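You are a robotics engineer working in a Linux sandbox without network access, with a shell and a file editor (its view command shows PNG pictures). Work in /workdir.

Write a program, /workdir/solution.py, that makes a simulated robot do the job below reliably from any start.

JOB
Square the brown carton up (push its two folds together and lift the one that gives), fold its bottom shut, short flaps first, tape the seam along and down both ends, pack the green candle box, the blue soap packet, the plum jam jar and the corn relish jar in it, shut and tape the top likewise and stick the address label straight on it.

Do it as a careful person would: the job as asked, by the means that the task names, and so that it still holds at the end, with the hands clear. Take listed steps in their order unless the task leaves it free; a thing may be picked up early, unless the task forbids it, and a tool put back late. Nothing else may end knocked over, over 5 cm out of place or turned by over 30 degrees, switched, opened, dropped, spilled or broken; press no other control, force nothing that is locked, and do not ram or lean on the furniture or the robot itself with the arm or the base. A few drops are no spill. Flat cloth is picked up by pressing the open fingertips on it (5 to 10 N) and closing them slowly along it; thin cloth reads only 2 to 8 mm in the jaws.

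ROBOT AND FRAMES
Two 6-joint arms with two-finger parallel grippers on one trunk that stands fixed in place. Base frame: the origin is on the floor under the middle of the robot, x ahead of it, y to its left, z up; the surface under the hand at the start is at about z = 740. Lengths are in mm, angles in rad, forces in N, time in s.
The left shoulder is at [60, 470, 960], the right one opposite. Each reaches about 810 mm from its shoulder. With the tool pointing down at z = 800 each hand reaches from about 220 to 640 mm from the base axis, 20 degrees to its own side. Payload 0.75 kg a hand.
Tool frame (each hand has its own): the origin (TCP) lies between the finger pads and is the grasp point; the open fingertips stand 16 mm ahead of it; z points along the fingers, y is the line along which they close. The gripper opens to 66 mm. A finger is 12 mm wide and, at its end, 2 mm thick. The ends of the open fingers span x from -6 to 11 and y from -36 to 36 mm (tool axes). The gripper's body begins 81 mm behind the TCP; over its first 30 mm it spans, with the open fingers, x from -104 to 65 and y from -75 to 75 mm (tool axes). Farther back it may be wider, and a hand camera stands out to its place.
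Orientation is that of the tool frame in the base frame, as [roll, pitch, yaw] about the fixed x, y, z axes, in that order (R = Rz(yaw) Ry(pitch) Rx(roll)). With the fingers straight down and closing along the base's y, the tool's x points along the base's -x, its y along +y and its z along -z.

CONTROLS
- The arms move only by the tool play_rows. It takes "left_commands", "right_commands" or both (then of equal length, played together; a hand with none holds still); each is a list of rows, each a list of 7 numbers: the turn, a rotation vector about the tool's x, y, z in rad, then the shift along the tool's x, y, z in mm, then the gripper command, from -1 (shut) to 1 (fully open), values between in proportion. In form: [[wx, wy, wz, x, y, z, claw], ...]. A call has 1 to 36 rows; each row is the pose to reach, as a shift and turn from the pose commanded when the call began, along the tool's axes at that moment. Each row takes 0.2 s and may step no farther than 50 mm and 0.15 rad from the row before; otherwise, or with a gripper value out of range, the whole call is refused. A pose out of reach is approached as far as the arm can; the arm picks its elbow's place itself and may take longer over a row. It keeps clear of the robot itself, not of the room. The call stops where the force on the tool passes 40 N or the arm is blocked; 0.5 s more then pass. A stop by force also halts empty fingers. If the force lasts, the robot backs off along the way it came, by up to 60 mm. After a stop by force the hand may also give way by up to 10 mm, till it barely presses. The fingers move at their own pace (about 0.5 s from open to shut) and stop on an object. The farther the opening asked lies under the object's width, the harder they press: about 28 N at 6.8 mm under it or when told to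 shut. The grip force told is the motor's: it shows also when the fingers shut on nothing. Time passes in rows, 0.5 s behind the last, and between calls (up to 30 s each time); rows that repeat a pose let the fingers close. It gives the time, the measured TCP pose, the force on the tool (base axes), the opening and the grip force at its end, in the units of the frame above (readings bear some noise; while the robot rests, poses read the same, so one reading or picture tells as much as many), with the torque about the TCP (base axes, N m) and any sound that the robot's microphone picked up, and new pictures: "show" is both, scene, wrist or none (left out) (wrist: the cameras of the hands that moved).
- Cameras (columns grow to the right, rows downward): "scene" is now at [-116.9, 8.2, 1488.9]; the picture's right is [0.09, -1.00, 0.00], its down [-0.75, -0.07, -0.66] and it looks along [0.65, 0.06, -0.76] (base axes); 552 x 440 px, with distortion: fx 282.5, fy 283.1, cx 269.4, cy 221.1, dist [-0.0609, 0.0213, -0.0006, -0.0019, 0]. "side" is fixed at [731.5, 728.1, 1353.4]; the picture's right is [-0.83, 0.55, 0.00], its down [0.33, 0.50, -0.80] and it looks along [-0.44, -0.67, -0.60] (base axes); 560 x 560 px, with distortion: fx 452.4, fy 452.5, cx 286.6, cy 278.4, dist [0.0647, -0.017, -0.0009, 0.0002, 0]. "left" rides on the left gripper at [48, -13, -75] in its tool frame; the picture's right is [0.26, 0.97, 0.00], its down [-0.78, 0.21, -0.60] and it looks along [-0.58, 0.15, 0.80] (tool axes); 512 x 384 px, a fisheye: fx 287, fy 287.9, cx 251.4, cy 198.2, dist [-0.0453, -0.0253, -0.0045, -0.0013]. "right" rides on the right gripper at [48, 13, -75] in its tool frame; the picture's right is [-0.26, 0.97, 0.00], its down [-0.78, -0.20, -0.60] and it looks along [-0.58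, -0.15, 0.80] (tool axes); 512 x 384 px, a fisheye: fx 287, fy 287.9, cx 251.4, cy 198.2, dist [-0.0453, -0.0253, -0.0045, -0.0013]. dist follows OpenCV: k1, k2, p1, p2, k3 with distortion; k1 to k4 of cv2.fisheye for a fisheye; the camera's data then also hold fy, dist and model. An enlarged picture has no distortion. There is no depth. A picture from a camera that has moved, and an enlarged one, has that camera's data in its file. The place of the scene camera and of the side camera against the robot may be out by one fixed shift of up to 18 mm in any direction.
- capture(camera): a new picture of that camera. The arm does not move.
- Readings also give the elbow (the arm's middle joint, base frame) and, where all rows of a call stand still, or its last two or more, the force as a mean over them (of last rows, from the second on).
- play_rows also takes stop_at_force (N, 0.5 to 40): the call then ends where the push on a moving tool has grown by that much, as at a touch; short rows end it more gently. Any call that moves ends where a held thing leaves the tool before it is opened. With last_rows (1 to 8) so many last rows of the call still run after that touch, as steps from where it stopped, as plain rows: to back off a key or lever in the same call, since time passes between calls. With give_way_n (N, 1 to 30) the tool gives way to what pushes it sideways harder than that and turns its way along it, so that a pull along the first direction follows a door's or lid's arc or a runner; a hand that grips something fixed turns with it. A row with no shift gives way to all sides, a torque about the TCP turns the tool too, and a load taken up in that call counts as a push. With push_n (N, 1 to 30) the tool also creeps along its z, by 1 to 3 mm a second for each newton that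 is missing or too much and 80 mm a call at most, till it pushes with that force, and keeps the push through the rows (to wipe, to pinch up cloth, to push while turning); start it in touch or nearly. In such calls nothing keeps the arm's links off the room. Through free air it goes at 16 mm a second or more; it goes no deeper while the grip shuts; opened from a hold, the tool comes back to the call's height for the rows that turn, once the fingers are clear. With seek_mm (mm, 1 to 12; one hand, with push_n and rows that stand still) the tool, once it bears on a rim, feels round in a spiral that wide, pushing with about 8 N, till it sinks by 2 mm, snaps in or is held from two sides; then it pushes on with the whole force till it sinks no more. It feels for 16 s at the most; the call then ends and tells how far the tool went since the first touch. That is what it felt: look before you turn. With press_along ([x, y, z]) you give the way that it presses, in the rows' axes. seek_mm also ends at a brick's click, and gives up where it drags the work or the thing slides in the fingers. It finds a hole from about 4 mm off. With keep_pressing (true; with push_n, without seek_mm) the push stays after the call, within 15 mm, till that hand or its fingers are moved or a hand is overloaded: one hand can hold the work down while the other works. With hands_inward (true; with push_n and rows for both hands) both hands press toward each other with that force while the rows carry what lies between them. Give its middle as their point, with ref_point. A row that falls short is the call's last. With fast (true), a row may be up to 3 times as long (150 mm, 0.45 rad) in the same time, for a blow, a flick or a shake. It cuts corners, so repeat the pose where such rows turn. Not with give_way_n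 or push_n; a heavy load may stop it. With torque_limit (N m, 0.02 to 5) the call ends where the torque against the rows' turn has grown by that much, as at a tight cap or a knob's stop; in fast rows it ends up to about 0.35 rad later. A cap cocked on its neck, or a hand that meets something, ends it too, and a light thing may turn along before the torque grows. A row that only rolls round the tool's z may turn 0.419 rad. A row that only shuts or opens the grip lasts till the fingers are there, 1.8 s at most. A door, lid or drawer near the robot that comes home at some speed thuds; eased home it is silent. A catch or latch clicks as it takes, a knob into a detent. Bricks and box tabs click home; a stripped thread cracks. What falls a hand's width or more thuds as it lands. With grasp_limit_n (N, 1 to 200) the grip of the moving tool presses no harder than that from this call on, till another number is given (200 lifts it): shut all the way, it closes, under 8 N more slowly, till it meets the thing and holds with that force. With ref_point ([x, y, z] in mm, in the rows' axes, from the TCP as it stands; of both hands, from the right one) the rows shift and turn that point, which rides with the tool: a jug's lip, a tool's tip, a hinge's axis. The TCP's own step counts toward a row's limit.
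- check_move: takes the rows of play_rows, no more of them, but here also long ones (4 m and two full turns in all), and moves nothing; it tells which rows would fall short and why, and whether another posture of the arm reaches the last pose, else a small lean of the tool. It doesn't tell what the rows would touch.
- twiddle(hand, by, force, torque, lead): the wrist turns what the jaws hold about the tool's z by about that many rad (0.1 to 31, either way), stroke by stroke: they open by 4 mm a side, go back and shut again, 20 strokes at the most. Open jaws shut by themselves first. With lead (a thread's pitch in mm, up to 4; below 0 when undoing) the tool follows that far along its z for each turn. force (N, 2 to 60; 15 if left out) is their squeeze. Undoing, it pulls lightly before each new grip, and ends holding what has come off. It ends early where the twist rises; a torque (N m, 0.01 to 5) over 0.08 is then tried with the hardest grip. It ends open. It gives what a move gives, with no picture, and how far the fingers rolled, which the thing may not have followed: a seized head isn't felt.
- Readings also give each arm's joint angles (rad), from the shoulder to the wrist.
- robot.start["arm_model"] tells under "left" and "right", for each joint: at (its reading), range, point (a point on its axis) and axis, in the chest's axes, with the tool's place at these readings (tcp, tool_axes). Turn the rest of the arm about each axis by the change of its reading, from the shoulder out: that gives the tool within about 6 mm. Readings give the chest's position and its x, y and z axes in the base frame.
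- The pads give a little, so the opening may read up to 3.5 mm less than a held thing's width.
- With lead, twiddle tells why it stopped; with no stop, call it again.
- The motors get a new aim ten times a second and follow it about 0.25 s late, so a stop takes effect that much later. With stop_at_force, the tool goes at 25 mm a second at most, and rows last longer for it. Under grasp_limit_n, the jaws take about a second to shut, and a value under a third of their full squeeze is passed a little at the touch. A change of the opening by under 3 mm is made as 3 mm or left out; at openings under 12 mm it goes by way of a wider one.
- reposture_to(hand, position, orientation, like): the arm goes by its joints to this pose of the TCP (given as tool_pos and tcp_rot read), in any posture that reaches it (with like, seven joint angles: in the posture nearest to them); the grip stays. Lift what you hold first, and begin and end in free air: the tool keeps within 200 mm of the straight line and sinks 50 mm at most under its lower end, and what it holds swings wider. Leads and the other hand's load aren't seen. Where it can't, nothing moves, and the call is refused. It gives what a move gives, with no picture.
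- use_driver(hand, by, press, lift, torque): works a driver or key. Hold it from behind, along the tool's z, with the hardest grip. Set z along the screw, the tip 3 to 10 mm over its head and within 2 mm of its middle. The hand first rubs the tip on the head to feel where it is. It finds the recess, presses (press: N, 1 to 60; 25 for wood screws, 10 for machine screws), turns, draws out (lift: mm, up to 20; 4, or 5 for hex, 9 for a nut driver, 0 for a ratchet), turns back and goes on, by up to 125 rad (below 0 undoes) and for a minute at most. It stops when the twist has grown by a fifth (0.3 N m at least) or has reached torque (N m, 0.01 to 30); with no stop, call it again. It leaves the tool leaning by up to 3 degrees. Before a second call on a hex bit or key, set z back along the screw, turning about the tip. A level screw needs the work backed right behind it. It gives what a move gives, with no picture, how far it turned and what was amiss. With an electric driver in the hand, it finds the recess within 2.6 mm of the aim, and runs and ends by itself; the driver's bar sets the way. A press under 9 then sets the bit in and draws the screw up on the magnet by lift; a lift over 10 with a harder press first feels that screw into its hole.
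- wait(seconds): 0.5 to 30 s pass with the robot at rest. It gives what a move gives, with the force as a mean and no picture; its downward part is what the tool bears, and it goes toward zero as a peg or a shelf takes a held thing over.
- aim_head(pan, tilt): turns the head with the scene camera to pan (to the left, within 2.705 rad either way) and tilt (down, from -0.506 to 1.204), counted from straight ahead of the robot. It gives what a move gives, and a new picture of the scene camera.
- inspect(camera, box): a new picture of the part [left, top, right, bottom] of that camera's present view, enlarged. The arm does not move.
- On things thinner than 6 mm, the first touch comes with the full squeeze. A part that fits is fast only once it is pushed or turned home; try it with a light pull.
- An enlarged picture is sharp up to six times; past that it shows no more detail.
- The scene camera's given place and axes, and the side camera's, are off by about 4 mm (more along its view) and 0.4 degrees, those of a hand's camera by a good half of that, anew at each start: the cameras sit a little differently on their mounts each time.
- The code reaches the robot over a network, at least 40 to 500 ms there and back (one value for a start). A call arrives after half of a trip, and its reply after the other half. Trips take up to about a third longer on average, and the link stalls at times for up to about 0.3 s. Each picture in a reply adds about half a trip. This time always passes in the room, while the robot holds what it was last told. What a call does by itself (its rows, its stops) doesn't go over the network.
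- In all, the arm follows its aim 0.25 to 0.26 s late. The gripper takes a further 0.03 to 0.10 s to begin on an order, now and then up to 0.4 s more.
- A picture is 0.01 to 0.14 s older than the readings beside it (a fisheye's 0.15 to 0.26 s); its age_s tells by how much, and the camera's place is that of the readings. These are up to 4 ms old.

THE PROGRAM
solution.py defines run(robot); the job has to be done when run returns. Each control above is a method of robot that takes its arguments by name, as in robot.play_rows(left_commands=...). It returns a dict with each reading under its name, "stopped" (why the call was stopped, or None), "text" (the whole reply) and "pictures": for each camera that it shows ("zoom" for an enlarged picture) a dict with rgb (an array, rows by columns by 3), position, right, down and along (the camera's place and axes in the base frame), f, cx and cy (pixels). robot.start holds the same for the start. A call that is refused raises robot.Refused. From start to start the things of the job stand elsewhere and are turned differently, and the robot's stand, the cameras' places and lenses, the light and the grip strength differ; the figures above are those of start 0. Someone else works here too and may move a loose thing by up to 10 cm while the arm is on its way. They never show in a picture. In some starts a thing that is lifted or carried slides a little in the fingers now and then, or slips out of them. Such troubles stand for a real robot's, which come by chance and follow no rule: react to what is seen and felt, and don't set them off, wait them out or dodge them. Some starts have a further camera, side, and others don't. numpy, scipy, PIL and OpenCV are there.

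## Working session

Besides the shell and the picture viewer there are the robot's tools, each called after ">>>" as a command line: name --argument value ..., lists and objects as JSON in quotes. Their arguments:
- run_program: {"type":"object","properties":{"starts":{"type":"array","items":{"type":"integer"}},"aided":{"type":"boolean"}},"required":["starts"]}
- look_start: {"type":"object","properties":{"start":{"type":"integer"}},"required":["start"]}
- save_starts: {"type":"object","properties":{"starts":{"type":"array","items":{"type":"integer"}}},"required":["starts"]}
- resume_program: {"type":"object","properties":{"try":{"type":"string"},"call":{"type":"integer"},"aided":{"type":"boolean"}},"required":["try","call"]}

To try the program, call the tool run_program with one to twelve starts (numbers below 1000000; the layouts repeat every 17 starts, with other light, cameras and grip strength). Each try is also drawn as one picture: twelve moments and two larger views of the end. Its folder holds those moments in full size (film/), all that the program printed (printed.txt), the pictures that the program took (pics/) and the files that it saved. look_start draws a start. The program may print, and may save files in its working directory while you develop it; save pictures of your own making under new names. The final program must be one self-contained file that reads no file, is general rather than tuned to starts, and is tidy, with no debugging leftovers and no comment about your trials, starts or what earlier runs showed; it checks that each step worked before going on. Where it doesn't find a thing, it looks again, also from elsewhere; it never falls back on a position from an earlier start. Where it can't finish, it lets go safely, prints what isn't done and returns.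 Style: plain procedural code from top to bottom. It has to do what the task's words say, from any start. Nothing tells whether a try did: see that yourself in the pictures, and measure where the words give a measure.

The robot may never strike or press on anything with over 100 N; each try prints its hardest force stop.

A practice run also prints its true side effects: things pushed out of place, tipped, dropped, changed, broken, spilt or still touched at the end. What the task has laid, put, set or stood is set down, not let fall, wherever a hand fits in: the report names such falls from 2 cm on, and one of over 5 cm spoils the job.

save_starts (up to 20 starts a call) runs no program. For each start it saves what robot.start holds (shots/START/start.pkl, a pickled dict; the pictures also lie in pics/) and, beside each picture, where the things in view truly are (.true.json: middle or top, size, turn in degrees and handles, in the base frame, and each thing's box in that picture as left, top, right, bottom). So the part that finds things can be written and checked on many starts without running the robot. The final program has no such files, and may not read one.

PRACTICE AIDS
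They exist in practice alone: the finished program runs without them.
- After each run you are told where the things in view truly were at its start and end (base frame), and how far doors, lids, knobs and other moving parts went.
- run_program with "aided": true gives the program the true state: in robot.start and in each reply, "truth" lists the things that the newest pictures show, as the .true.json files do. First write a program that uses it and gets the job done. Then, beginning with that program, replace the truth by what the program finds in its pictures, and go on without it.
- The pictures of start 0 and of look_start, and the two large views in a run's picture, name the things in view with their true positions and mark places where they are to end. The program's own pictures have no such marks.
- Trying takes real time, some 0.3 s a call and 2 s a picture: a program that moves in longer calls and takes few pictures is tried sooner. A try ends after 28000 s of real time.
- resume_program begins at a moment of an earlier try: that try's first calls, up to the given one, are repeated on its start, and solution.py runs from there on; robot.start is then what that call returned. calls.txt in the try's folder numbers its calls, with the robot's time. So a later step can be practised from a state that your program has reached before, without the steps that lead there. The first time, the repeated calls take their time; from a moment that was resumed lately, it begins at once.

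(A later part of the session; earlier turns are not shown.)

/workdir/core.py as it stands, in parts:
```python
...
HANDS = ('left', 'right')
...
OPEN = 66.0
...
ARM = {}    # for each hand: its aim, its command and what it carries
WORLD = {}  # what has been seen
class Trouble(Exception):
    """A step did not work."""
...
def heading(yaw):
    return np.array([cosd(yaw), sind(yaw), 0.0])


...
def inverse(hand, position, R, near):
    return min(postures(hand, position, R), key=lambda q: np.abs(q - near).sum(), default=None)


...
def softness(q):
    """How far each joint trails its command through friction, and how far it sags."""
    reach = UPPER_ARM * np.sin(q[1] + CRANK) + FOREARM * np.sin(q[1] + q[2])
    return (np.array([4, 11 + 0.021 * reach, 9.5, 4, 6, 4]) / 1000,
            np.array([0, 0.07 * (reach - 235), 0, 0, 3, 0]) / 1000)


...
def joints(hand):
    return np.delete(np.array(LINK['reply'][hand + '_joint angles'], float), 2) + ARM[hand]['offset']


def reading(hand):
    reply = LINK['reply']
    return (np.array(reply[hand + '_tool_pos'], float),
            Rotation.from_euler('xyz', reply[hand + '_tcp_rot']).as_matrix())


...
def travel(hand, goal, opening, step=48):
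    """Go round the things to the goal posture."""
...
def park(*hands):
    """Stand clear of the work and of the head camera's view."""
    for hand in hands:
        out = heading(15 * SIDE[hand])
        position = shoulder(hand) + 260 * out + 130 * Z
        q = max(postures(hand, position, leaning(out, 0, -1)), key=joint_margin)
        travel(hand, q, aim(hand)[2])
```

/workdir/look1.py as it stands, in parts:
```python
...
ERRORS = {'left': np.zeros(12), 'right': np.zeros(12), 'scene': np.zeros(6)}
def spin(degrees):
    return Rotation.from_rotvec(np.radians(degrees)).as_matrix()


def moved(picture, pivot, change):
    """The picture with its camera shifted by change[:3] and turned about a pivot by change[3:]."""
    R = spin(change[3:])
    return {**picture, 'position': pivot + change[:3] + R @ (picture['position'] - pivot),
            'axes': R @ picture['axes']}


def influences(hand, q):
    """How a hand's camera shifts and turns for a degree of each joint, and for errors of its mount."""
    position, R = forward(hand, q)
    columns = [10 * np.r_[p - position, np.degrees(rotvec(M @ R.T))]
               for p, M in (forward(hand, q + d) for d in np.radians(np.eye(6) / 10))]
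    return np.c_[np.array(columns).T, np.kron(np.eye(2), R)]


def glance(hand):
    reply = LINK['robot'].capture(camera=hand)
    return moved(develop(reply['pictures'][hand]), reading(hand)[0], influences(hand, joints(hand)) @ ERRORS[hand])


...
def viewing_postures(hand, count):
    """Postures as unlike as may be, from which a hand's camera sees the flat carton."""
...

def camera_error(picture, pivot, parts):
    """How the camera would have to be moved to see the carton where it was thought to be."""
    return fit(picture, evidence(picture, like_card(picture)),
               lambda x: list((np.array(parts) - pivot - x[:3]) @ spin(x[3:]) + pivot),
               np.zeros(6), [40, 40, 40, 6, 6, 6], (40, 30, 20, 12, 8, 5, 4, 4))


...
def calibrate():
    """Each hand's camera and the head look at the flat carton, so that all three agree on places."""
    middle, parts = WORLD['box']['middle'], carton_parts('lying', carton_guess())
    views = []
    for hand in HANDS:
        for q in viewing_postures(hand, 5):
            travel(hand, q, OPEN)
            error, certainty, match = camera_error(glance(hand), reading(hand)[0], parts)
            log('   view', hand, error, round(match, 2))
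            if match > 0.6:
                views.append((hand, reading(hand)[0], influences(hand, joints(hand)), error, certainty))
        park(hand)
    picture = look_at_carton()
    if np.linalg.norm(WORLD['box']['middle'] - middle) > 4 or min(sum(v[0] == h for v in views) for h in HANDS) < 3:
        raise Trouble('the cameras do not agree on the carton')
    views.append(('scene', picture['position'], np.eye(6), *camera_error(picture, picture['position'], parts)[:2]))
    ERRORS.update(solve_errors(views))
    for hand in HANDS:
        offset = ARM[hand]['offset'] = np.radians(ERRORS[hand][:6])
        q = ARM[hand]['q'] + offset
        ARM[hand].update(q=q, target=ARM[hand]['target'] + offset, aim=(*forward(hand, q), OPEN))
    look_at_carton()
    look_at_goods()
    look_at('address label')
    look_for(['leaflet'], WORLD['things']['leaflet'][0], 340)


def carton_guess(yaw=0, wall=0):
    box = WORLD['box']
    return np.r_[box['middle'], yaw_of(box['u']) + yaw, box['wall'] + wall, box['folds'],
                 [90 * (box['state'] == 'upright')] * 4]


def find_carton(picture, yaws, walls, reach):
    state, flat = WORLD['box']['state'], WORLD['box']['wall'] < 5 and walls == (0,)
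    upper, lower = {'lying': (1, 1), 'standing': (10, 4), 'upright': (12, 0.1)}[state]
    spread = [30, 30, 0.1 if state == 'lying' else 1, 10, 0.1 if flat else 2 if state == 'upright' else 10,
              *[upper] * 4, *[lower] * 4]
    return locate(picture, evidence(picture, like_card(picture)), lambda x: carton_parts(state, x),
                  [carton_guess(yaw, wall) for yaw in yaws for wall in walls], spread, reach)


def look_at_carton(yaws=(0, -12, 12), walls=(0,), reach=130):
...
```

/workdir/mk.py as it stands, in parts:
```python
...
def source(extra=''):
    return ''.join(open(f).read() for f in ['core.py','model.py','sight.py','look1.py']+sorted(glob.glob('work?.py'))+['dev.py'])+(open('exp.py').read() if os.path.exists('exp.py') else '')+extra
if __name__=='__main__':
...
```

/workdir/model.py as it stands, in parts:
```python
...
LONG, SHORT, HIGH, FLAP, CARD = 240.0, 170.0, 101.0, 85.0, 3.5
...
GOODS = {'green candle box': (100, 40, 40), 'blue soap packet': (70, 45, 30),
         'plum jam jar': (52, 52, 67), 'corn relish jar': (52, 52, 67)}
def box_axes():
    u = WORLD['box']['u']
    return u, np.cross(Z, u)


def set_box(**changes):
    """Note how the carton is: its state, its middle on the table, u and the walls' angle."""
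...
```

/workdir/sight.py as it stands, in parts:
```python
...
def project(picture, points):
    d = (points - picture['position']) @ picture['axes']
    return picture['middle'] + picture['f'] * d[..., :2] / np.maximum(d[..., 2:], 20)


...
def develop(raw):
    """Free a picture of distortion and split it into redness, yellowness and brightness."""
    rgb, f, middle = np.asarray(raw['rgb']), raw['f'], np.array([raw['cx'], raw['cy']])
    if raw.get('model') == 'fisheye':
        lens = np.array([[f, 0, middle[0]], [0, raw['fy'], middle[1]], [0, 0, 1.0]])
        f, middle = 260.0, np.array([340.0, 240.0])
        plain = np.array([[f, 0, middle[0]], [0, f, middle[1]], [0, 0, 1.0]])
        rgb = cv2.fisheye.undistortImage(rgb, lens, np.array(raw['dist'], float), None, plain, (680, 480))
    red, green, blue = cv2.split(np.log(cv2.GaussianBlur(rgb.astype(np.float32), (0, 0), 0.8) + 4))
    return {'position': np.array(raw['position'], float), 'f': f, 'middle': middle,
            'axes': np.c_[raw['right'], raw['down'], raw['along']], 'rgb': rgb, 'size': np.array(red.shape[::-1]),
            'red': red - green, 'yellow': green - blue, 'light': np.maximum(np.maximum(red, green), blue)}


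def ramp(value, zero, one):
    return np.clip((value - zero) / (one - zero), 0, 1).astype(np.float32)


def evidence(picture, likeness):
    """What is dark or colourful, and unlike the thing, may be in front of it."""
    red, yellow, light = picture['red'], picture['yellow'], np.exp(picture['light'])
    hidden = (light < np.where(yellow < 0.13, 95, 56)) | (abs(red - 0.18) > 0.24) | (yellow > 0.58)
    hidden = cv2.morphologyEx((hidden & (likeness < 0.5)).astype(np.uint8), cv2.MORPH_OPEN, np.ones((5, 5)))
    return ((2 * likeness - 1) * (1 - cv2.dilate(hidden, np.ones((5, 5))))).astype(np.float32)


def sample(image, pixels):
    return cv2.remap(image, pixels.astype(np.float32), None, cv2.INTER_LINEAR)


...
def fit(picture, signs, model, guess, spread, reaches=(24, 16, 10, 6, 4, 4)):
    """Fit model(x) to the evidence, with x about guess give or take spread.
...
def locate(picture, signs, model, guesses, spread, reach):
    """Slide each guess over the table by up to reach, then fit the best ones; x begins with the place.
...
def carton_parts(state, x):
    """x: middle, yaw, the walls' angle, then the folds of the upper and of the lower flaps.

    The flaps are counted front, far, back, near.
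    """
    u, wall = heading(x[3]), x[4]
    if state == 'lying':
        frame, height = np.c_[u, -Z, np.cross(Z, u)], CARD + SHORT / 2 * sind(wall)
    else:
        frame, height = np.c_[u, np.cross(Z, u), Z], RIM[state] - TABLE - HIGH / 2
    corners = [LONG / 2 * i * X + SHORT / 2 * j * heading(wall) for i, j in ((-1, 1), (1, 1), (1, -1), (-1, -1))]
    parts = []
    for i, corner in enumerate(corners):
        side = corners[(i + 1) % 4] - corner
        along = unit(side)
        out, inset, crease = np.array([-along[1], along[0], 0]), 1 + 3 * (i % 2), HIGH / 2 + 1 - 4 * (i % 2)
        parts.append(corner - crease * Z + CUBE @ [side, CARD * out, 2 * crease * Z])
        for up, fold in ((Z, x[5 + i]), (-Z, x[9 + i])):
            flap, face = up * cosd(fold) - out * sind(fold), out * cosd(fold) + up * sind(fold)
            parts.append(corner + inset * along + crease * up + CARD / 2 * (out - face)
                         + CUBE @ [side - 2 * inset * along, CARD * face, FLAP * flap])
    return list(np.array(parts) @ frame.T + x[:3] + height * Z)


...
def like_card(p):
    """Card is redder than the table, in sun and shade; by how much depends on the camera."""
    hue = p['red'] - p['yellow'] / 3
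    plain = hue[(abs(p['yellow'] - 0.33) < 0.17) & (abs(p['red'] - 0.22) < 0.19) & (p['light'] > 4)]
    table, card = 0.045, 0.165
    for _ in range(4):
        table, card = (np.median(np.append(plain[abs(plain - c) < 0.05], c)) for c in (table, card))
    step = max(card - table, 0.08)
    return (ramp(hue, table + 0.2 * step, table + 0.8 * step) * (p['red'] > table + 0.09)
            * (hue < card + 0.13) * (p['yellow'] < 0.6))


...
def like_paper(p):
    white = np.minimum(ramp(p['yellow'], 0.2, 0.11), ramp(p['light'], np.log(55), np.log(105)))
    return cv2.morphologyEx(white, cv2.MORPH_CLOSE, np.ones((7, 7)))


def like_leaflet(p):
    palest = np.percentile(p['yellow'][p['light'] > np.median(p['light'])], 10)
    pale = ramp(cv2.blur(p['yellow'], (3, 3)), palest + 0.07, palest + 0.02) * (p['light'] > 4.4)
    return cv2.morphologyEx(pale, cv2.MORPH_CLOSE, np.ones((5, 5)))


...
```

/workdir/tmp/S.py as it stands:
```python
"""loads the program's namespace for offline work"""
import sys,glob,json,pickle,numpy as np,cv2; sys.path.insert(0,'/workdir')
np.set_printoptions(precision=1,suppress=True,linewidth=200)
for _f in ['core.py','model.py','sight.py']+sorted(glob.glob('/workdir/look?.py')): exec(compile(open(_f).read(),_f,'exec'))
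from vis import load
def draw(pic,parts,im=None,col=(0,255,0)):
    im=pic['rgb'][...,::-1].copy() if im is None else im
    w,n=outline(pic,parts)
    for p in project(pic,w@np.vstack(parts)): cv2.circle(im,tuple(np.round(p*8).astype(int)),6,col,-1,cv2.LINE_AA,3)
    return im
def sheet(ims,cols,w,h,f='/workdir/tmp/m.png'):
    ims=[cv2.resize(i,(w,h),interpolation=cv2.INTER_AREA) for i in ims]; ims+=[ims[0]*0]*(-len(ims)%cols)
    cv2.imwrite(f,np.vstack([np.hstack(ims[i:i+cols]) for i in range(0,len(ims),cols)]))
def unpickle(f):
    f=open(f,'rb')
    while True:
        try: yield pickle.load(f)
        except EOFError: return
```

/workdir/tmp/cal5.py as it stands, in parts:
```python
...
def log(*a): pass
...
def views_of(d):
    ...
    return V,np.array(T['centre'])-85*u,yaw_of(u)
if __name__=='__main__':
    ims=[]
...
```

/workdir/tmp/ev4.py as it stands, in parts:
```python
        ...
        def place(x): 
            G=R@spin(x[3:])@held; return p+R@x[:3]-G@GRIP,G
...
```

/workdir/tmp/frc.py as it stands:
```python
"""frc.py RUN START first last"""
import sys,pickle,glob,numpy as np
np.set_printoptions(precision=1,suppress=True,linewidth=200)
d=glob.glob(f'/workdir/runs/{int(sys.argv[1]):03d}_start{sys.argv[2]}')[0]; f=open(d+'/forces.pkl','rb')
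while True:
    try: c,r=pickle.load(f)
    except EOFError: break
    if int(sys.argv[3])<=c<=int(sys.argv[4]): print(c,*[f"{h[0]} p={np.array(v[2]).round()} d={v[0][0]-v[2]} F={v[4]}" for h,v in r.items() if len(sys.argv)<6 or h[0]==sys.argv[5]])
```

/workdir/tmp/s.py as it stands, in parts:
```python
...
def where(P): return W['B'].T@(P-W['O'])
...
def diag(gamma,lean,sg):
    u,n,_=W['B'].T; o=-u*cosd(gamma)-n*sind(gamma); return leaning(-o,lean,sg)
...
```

View /workdir/tmp/m.png

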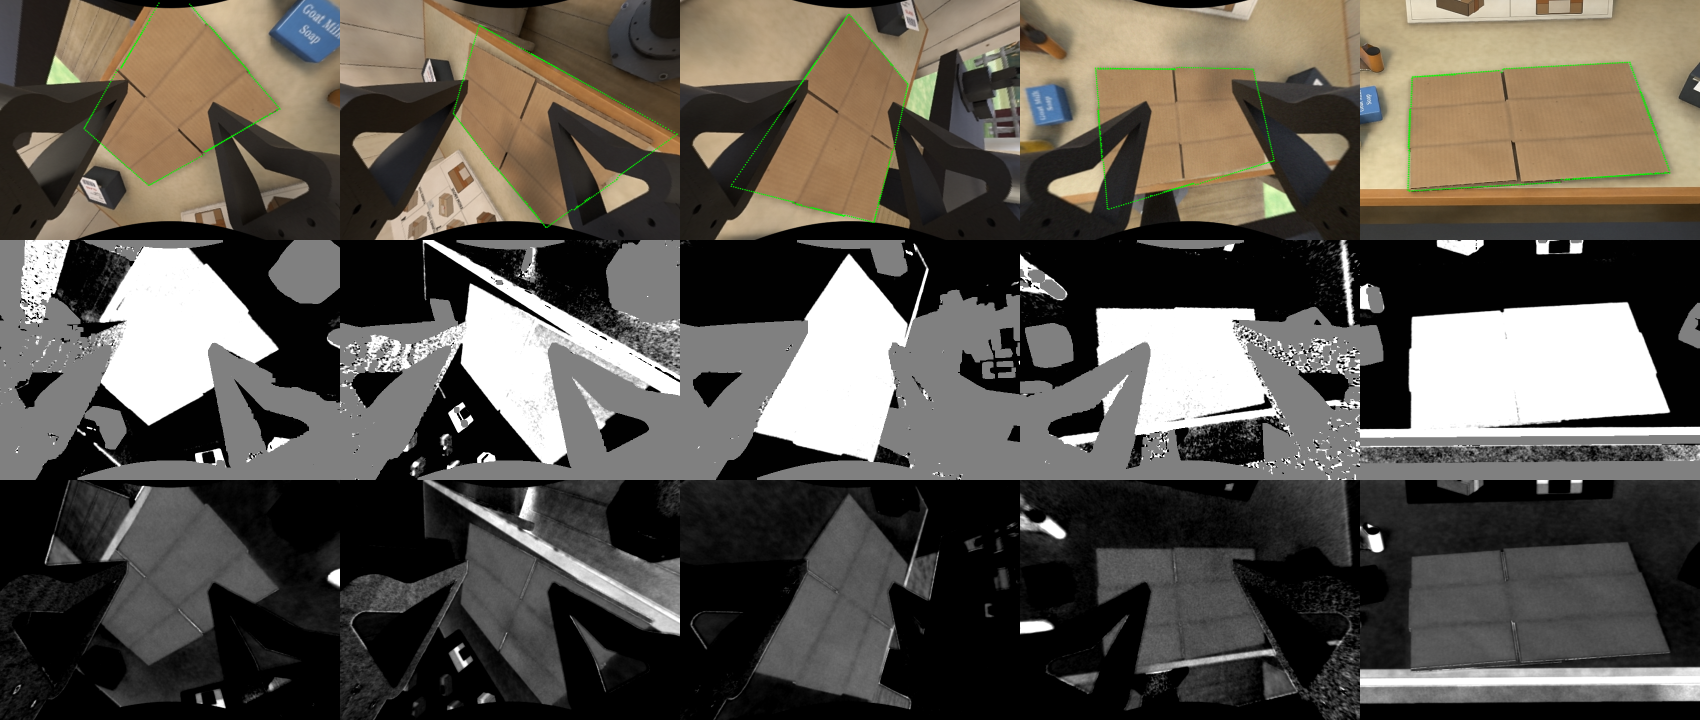

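```bash
cd /workdir && export OMP_NUM_THREADS=1 && python3 - <<'E'
s=open('sight.py').read()
s=s.replace("""    return {'position': np.array(raw['position'], float), 'f': f, 'middle': middle,""","""    light = np.exp(np.maximum(np.maximum(red, green), blue))
    return {'position': np.array(raw['position'], float), 'f': f, 'middle': middle,""").replace("'light': np.maximum(np.maximum(red, green), blue)}","'light': light / np.float32(np.percentile(light, 90))}")
s=s.replace("np.exp(picture['light'])","picture['light']").replace("np.where(yellow < 0.13, 95, 56)","np.where(yellow < 0.13, 0.52, 0.33)").replace("(p['light'] > 4)]","(p['light'] > 0.33)]").replace("ramp(p['light'], np.log(55), np.log(105))","ramp(p['light'], 0.35, 0.65)").replace("(p['light'] > 4.4)","(p['light'] > 0.45)")
s=s.replace("""            * (hue < card + 0.13) * (p['yellow'] < 0.6))
""","""            * (hue < card + 0.13) * (p['yellow'] < 0.6) * (p['light'] > 0.3))


def like_flat_card(p):
    \"\"\"Lit evenly, card can be told from the table's wooden rim, which is yellower.\"\"\"
    likeness, yellow = like_card(p), cv2.blur(p['yellow'], (3, 3))
    usual = np.median(np.append(yellow[likeness > 0.9], 0.35))
    return likeness * ramp(yellow, usual + 0.08, usual + 0.04)
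""")
open('sight.py','w').write(s)
s=open('look1.py').read()
a=s.index('def camera_error'); b=s.index("    for hand in HANDS:\n        offset = ARM")
s=s[:a]+'''def camera_error(picture, pivot, parts, guess, doubt):
    """How the camera would have to be moved to see the carton where it was thought to be."""
    return fit(picture, evidence(picture, like_flat_card(picture)),
               lambda x: list((np.array(parts) - pivot - x[:3]) @ spin(x[3:]) + pivot),
               guess, [40, 40, 40, 6, 6, 6], [reach for reach in (40, 30, 20, 12, 8, 5, 4, 4) if reach <= doubt])


def solve_errors(views, parts):
    """Put what the cameras see down to the joints' offsets, the mounts and the carton's own place."""
    columns = {'left': slice(0, 12), 'right': slice(12, 24), 'scene': slice(24, 30)}
    spread = np.array([0.7, 0.2, 0.2, 2, 2, 2, 2, 2, 2, 0.3, 0.3, 0.3] * 2 + [8, 8, 8, 0.3, 0.3, 0.3, 50, 50, 5])
    errors = np.zeros(33)
    for doubt in (40, 20, 8):
        normal, right, good = np.diag(spread**-2), np.zeros(33), []
        for camera, picture, pivot, influence in views:
            slopes = np.zeros((6, 33))
            slopes[:, columns[camera]] = influence
            slopes[:, 30:] = -np.c_[np.eye(6)[:, :2], np.r_[np.radians(np.cross(Z, pivot - WORLD['box']['middle'])), Z]]
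            error, certainty, match = camera_error(picture, pivot, parts, slopes @ errors, doubt)
            if doubt == 8: log('   view', camera, error, error - slopes @ errors, round(match, 2))
            if match > 0.6:
                certainty = np.linalg.inv(np.linalg.inv(certainty) + np.diag([0.5, 0.5, 0.5, 0.15, 0.15, 0.15])**2)
                normal += slopes.T @ certainty @ slopes
                right += slopes.T @ certainty @ error
                good.append(camera)
        errors = np.linalg.solve(normal, right)
    if min(good.count(hand) for hand in HANDS) < 3:
        raise Trouble('the cameras do not agree on the carton')
    return {camera: errors[part] for camera, part in columns.items()}


def calibrate():
    """Each hand's camera and the head look at the flat carton, so that all three agree on places."""
    middle, views = WORLD['box']['middle'], []
    for hand in HANDS:
        for q in viewing_postures(hand, 5):
            travel(hand, q, OPEN)
            views.append((hand, glance(hand), reading(hand)[0], influences(hand, joints(hand))))
        park(hand)
    picture = look_at_carton()
    if np.linalg.norm(WORLD['box']['middle'] - middle) > 4:
        raise Trouble('the carton was moved')
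    views.append(('scene', picture, picture['position'], np.eye(6)))
    ERRORS.update(solve_errors(views, carton_parts('lying', carton_guess())))
'''+s[b:]
s=s.replace("return locate(picture, evidence(picture, like_card(picture)), lambda","likeness = like_flat_card(picture) if flat else like_card(picture)\n    return locate(picture, evidence(picture, likeness), lambda")
open('look1.py','w').write(s)
s=open('tmp/cal5.py').read()
s=s[:s.index("if __name__")]+'''if '-v' in sys.argv: log=print
for d in [a for a in sys.argv[1:] if a[0]!='-']:
    V,m,yaw=views_of(d); pic=V[-1][1]; x,match=find_carton(pic,(0,),(0,),100); set_box(middle=x[:2],u=heading(x[3])); e0=x[:2]-m[:2]
    E=solve_errors(V,carton_parts('lying',carton_guess())); x,match=find_carton(moved(pic,pic['position'],E['scene']),(0,),(0,),100)
    print(d,'before',e0,'after',x[:2]-m[:2],round(x[3]-yaw,1),round(match,2)); print('  ',E['left'],'\\n  ',E['right'],'\\n  ',E['scene'])
'''
open('tmp/cal5.py','w').write(s)
E
python3 tmp/cal5.py runs/081_start{0,3}; python3 tmp/cal5.py -v runs/081_start{1,2}
```

```text
runs/081_start0 before [ 7.  10.3] after [0.3 2.7] 0.6 0.88
   [-0.5  0.2  0.1  1.7 -0.9 -0.8  3.5 -2.9 -2.6 -0.3 -0.4  0. ] 
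   [-1.   0.  -0.1  2.3  0.3 -2.5  0.8  2.7  1.   0.1 -0.3 -0.1] 
   [-14.6  -5.9  -3.    0.   -0.5  -0.3]
runs/081_start3 before [3.8 6. ] after [0.6 0.7] -0.1 0.96
   [ 0.5  0.1 -0.1 -1.9  0.2 -2.1 -0.9  0.4 -2.9 -0.1 -0.1  0. ] 
   [ 0.1 -0.1 -0.2 -0.3 -0.3  1.4 -1.6  1.1 -1.3 -0.  -0.   0. ] 
   [-8.1 -6.4  0.5 -0.1 -0.2  0.3]
   view left [ 0.  -6.1  3.5 -2.5  0.3  0.6] [-1.5  1.4 -1.3 -0.2 -0.4  0.1] 0.91
   view left [ 5.3 -2.9  4.9  0.4  0.9  2.4] [-0.4 -0.2  1.3  0.2  0.2 -0.1] 0.89
   view left [ 0.9 -8.3  2.  -2.5 -0.6  0.9] [ 0.5  0.6  0.6 -0.3  0.2  0. ] 0.93
   view left [12.9 -8.3  4.9  0.6  1.2  2. ] [ 2.7 -3.  -0.4  0.4  0.5 -0.2] 0.91
   view left [ 9.6 -2.2  6.6 -1.3  0.5  2.3] [ 0.7  1.6 -0.5 -0.3  0.2 -0. ] 0.92
   view right [ 2.5 -1.6  0.4  2.8  1.   1.2] [ 2.4 -3.9  2.4  0.6  0.8 -0. ] 0.96
   view right [-1.3  0.1 -1.4  2.8  0.7  0.9] [-0.2 -3.5  0.2  0.5 -0.2 -0. ] 0.94
   view right [ 6.2  5.6 -4.6 -0.3 -0.2 -2. ] [ 1.2  0.  -1.7  0.1  0.2  0.1] 0.87
   view right [12.5 -3.1 -6.  -0.2  0.9 -2.4] [ 3.6  0.1 -1.9  0.1  0.7 -0.1] 0.94
   view right [ 1.4  4.2  2.2  2.9  0.  -0.4] [-0.5 -1.4  1.3  0.3  0.1 -0. ] 0.96
   view scene [ -1.  -12.6  -9.8   0.7  -0.4   0.5] [-1.3 -8.8 -2.8  0.5 -0.2  0.3] 0.96
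runs/081_start1 before [ 7.7 -4.7] after [ 4.5 -0.7] 0.3 0.96
   [-0.1 -0.2 -0.   0.4 -1.2  1.8  1.9 -2.1 -3.3  0.1 -0.2 -0. ] 
   [ 0.4  0.1 -0.2  0.3 -2.1  1.3 -1.2  2.1  2.8 -0.2 -0.   0. ] 
   [-2.1  1.2 -6.9  0.2 -0.2  0.2]
   view left [  1.4 -14.2  12.6   1.4  -6.4  -0.9] [-1.3 -0.2 -1.3  0.1 -0.3  0.5] 0.93
   view left [  8.1  -2.6 -10.3   6.   -4.1  -0.4] [ 0.3 -1.4  0.3  0.3 -0.2  0.1] 0.77
   view left [-11.6  -7.7  -6.9   3.3  -2.6  -5.6] [-0.5  0.2  2.   0.1  0.1 -0.3] 0.9
   view left [ -6.5  -9.2 -20.7   4.7  -1.7  -3.4] [ 2.2  1.4 -2.6 -0.6  0.1 -0.3] 0.81
   view left [  1.1 -13.4   0.9   2.2  -5.1  -2.2] [-0.6 -2.6 -0.8  0.3  0.1  0.4] 0.95
   view right [ 1.2  3.1 -3.2 -1.8  0.9  3.1] [-4.5  4.8 -2.6 -0.6 -0.9 -0.3] 0.85
   view right [ 7.5 -5.   1.3 -1.7 -0.3  2.2] [ 1.2 -0.8  1.1  0.1  0.2 -0. ] 0.95
   view right [12.3 -2.6  5.6  1.3 -2.9  2.4] [-0.6 -0.9  1.8 -0.2 -0.2  0.1] 0.87
   view right [13.9 -1.4  1.6  1.4 -4.6 -0.2] [-1.9  1.6 -0.6  0.1 -0.5 -0.2] 0.75
   view right [ 8.6  3.   1.6  0.8 -2.1  2.8] [-0.1  3.9 -2.6 -0.6 -0.1 -0.5] 0.82
   view scene [ -4.  -23.8  -6.8   1.1  -0.5   0.8] [ -1.7 -12.6  -1.7   0.7  -0.2   0.4] 0.89
runs/081_start2 before [10.4 -1.1] after [1.5 3.7] 0.1 0.91
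   [ 1.9  0.4 -0.2 -6.6 -0.1  1.   0.2  0.2 -1.4 -0.1  0.2 -0. ] 
   [ 0.  -0.2 -0.2  1.2 -0.9 -3.6 -1.   0.7  0.6 -0.2 -0.5 -0.1] 
   [-9.5 -1.4 -5.2  0.4 -0.2 -0. ]
```

```bash
cd /workdir && export OMP_NUM_THREADS=1 && cat > tmp/cal6.py <<'E'
s=open('tmp/cal5.py').read(); exec(s[:s.index("if '-v'")])
acc={'w':[], 's':[]}; xs=np.arange(-225,225,0.5); ys=np.arange(-155,155,0.5)
for d in glob.glob('runs/081_start*'):
    V,m,yaw=views_of(d); pic=V[-1][1]; x,match=find_carton(pic,(0,),(0,),100); set_box(middle=x[:2],u=heading(x[3])); parts=carton_parts('lying',carton_guess()); u,n=box_axes()
    for cam,pic,pivot,inf in V:
        e,H,match=camera_error(pic,pivot,parts,np.zeros(6),40); p=moved(pic,pivot,e)
        if match<0.85: continue
        P=WORLD['box']['middle']+xs[None,:,None]*u+ys[:,None,None]*n+7*Z; px=project(p,P)
        s=sample(evidence(p,like_flat_card(p)),px); acc['s' if cam=='scene' else 'w'].append((sample(p['rgb'],px)*(abs(s)>0)[...,None],abs(s)>0))
ims=[]
for k,v in acc.items():
    im=(np.sum([a[0].astype(float) for a in v],0)/(np.sum([a[1] for a in v],0)[...,None]+1e-6)).astype(np.uint8)[...,::-1].copy()
    for part in carton_parts('lying',np.r_[0,0,0,0,2.2,np.zeros(8)]):
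        h=cv2.convexHull(np.round((part[:,:2]+[225,155])*2).astype(np.int32))
        for c in h[:,0]: cv2.circle(im,tuple(int(t) for t in c),1,(0,255,0),-1)
    ims.append(im)
sheet(ims,2,900,620)
E
python3 tmp/cal6.py
```

```text
(no output)
```

View /workdir/tmp/m.png

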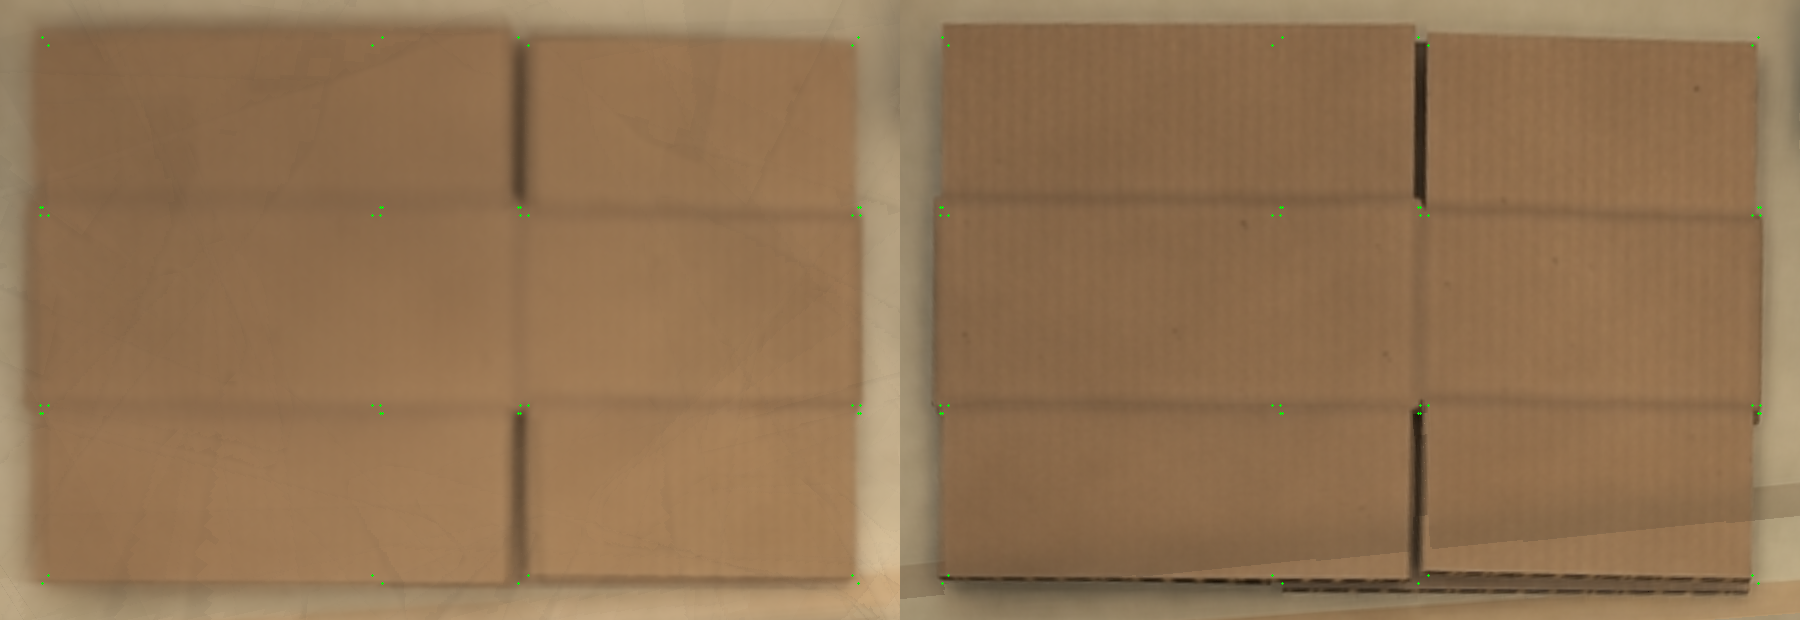

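```bash
cd /workdir && export OMP_NUM_THREADS=1 && python3 - <<'E'
s=open('sight.py').read()
s=s.replace("out, inset, crease = np.array([-along[1], along[0], 0]), 1 + 3 * (i % 2), HIGH","out, crease = np.array([-along[1], along[0], 0]), HIGH").replace("inset * along","CARD * along")
open('sight.py','w').write(s)
E
python3 tmp/cal5.py runs/081_start{0,3,2} | grep before; python3 tmp/cal5.py -v runs/081_start1 | tail -9; python3 tmp/frc.py 81 3 46 57 l; sed -n 47,57p runs/081_start3/calls.txt | tr '\n' ';'; python3 tmp/frc.py 81 0 44 61 l; python3 - <<'E'
exec(open('/workdir/tmp/S.py').read())
for call,stage,truth,js,box in unpickle('runs/081_start3/truth.pkl'):
    if call>38: print(call,[(t['name'][:9],t['centre']) for t in truth if t['name'] in GOODS])
E
```

```text
runs/081_start0 before [ 6.9 10.3] after [1.8 2.3] 0.5 0.94
runs/081_start3 before [3.8 6. ] after [-0.8  1.7] -0.1 0.98
runs/081_start2 before [10.1  0.6] after [0.2 5.7] 0.4 0.96
   view right [-1.9  0.4 -1.7  2.6  0.5  0.9] [-0.5 -1.1 -0.   0.3 -0.3  0. ] 0.94
   view right [ 5.9  2.4 -4.6 -0.3 -0.3 -2. ] [ 0.8  0.1 -1.1  0.   0.1  0.1] 0.96
   view right [11.1 -6.4 -5.7 -0.1  0.7 -2.4] [ 2.8 -0.6 -1.8  0.2  0.6 -0. ] 0.96
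   view right [ 1.6  1.1  2.   2.9  0.1 -0.3] [-0.2 -0.8  1.4  0.2  0.1  0.1] 0.94
   view scene [ -2.4  -7.  -13.2   0.2  -0.6   0.2] [-1.7 -2.  -2.3  0.1 -0.3  0.1] 0.98
runs/081_start1 before [ 7.7 -7.5] after [4.4 0.2] 0.2 0.97
   [-0.2 -0.1 -0.1  0.3 -1.2  1.8  1.7 -2.7 -2.2  0.  -0.2 -0. ] 
   [ 0.4  0.1 -0.3  0.3 -2.1  1.3 -1.6  1.2  3.2 -0.3  0.   0. ] 
   [ -2.5   3.3 -11.    0.1  -0.3   0.1]
46 l p=[330. 287. 879.] d=[ 1.9 -2.3  9. ] F=[-0.4, 0.4, -4.0]
47 l p=[414. 197. 843.] d=[ 1.  -1.8 -3.7] F=[-4.0, 3.5, 0.4]
49 l p=[414. 197. 842.] d=[-0.2 -0.7 10.6] F=[5.5, -3.4, -1.3]
50 l p=[411. 200. 839.] d=[-3.2  3.3 -7.1] F=[-0.2, -0.9, 1.9]
51 l p=[413. 198. 840.] d=[ 0.6 -1.7 -3.5] F=[-4.3, 3.8, 0.2]
52 l p=[413. 198. 836.] d=[-2.2  2.6 -5.9] F=[1.0, -1.6, 1.2]
53 l p=[414. 200. 769.] d=[-4.   2.8 -8.4] F=[0.9, -0.7, 1.6]
54 l p=[414. 200. 767.] d=[-3.6  2.1 -6.1] F=[1.1, -0.7, 1.3]
55 l p=[412. 201. 766.] d=[-2.2  1.3 -5.3] F=[-2.5, 1.8, 1.6]
56 l p=[414. 200. 840.] d=[ 4.4 -4.6 13.6] F=[-1.1, 0.4, -2.5]
47 113.1 s play_rows;48 113.2 s capture;49 114.1 s play_rows;50 115.0 s play_rows;51 115.8 s play_rows;52 116.7 s play_rows;53 118.3 s play_rows;54 120.0 s play_rows;55 121.6 s play_rows;56 122.9 s play_rows;57 123.0 s inspect;44 l p=[306. 246. 804.] d=[ 1.8 -4.4  7.4] F=[-0.3, -1.7, -2.5]
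45 l p=[306. 246. 804.] d=[ 1.8 -4.4  7.4] F=[0.7, -0.5, -2.4]
46 l p=[307. 244. 762.] d=[-0.8 -1.5 -2.3] F=[-1.2, 1.8, 2.4]
47 l p=[307. 244. 759.] d=[-1.1 -1.4 -2. ] F=[-1.6, 1.7, 3.6]
48 l p=[307. 244. 756.] d=[-1.2 -1.6 -2.2] F=[-1.2, 1.6, 3.4]
49 l p=[307. 244. 753.] d=[-1.1 -1.2 -2.4] F=[-4.3, 4.0, 6.5]
50 l p=[308. 243. 753.] d=[-2.3 -0.6 -5.3] F=[-7.8, 6.6, 16.9]
51 l p=[307. 244. 753.] d=[-3.2  0.8  3.6] F=[2.3, -1.8, -2.6]
52 l p=[306. 244. 753.] d=[-3.   0.7  3.6] F=[2.2, -1.1, -3.8]
53 l p=[306. 244. 753.] d=[-3.   0.6  3.6] F=[2.9, -0.9, -3.7]
54 l p=[306. 245. 753.] d=[-2.9  0.5  3.7] F=[2.1, -2.1, -3.0]
55 l p=[306. 245. 753.] d=[-2.7  0.4  3.6] F=[2.4, -1.2, -3.2]
56 l p=[306. 245. 753.] d=[-2.7  0.4  3.6] F=[0.4, -1.7, -2.2]
57 l p=[306. 245. 753.] d=[-2.7  0.4  3.6] F=[2.0, -1.5, -3.8]
58 l p=[307. 241. 753.] d=[-2.4 -4.4 -3.8] F=[-5.9, 7.3, 8.6]
59 l p=[313. 228. 753.] d=[ -6.2 -11.9  -3.8] F=[-7.0, 25.6, 22.4]
60 l p=[314. 228. 753.] d=[ -6.9 -14.6  -3.4] F=[-10.4, 27.2, 25.8]
61 l p=[317. 228. 754.] d=[ 10.7 -12.3  -2.2] F=[0.6, 2.5, 0.8]
39 [('green can', [415.0, 325.0, 760.0]), ('blue soap', [410.0, 198.0, 755.0]), ('plum jam ', [311.0, 368.0, 773.0]), ('corn reli', [305.0, 205.0, 773.0])]
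48 [('green can', [415.0, 325.0, 760.0]), ('blue soap', [410.0, 198.0, 755.0]), ('plum jam ', [311.0, 368.0, 773.0]), ('corn reli', [328.0, 289.0, 773.0])]
57 [('green can', [415.0, 325.0, 760.0]), ('blue soap', [332.0, 229.0, 755.0]), ('plum jam ', [311.0, 368.0, 773.0]), ('corn reli', [328.0, 289.0, 773.0])]
58 [('green can', [415.0, 325.0, 760.0]), ('blue soap', [332.0, 229.0, 755.0]), ('plum jam ', [311.0, 368.0, 773.0]), ('corn reli', [328.0, 289.0, 773.0])]
```

```bash
cd /workdir && export OMP_NUM_THREADS=1 && cat > tmp/fr.py <<'E'
exec(open('tmp/S.py').read()); np.set_printoptions(precision=2)
for d in sys.argv[1:]:
  for h in HANDS:
    prev=None; rows=[]
    for call,D in unpickle(d+'/forces.pkl'):
        cmd,j,p,r,F,T=D[h]; qm=inverse(h,np.array(p),Rotation.from_euler('xyz',r).as_matrix(),np.delete(j,2)); qc=inverse(h,*cmd,np.delete(j,2))
        if qc is None or qm is None: continue
        if prev is not None and np.linalg.norm(F)<9:
            fr,sag=softness(qm); rows.append((qc-qm,fr,sag,np.sign(qm-prev)*(abs(qm-prev)>0.002),abs(qm-prev).max()))
        prev=qm
    out=[]
    for j in range(6):
        A=np.array([(r[1][j]*np.sign((r[0]+r[2])[j]),1,(r[0]+r[2])[j]) for r in rows if r[3][j]]); c=np.linalg.lstsq(A[:,:2],A[:,2],rcond=None)[0]
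        out.append(f'{c[0]:.2f}/{1000*c[1]:+.1f}/{1000*np.std(A[:,2]-A[:,:2]@c):.1f}')
    print(d[-10:],h[0],*out)
E
python3 tmp/fr.py runs/081_start* runs/077_start7
```

```text
081_start0 l 1.37/-1.4/5.2 0.99/-3.3/4.1 1.29/-0.3/13.7 5.37/-8.4/18.9 1.15/+1.2/7.8 4.30/+8.8/13.5
081_start0 r 1.91/+5.9/5.3 1.19/+7.4/6.3 1.10/-4.7/17.6 1.54/-6.0/6.8 1.17/+1.1/6.1 1.29/+3.9/6.4
081_start1 l 0.80/-0.7/1.8 1.00/+1.4/4.3 0.94/-0.2/4.5 2.03/+2.4/5.9 0.84/+0.9/3.3 1.44/-1.5/4.0
081_start1 r 1.32/+2.6/6.6 0.98/+9.2/6.6 1.07/+0.2/12.6 2.27/-1.0/5.6 1.00/+0.4/5.5 1.84/+1.0/5.6
081_start2 l 1.08/+2.8/3.4 1.15/+2.7/2.0 0.74/-1.0/4.6 1.72/-1.7/4.4 1.02/+0.8/3.4 1.74/+3.5/6.6
081_start2 r 3.03/+7.0/5.9 1.02/+4.6/4.4 0.76/-0.6/6.4 0.00/-14.8/9.5 0.67/+0.5/2.3 0.00/+14.0/8.5
081_start3 l 0.75/+0.3/1.9 1.03/+5.1/4.0 0.84/-1.3/4.7 1.50/+0.4/7.7 1.05/+0.7/3.7 1.48/+0.2/3.4
081_start3 r 1.40/+5.5/7.0 1.04/+3.3/5.1 0.65/-0.7/3.9 4.12/+2.0/8.0 0.84/+0.8/1.5 3.47/-1.0/6.6
077_start7 l 1.08/+2.1/2.5 1.03/+1.3/1.8 0.50/+0.3/2.7 2.66/+1.3/6.2 0.68/+0.6/4.1 1.92/-4.6/4.6
077_start7 r 1.54/+4.3/7.9 1.00/+5.0/5.1 0.72/-1.6/3.9 0.00/-17.8/6.4 0.98/+1.3/3.6 0.00/+14.0/5.6
```

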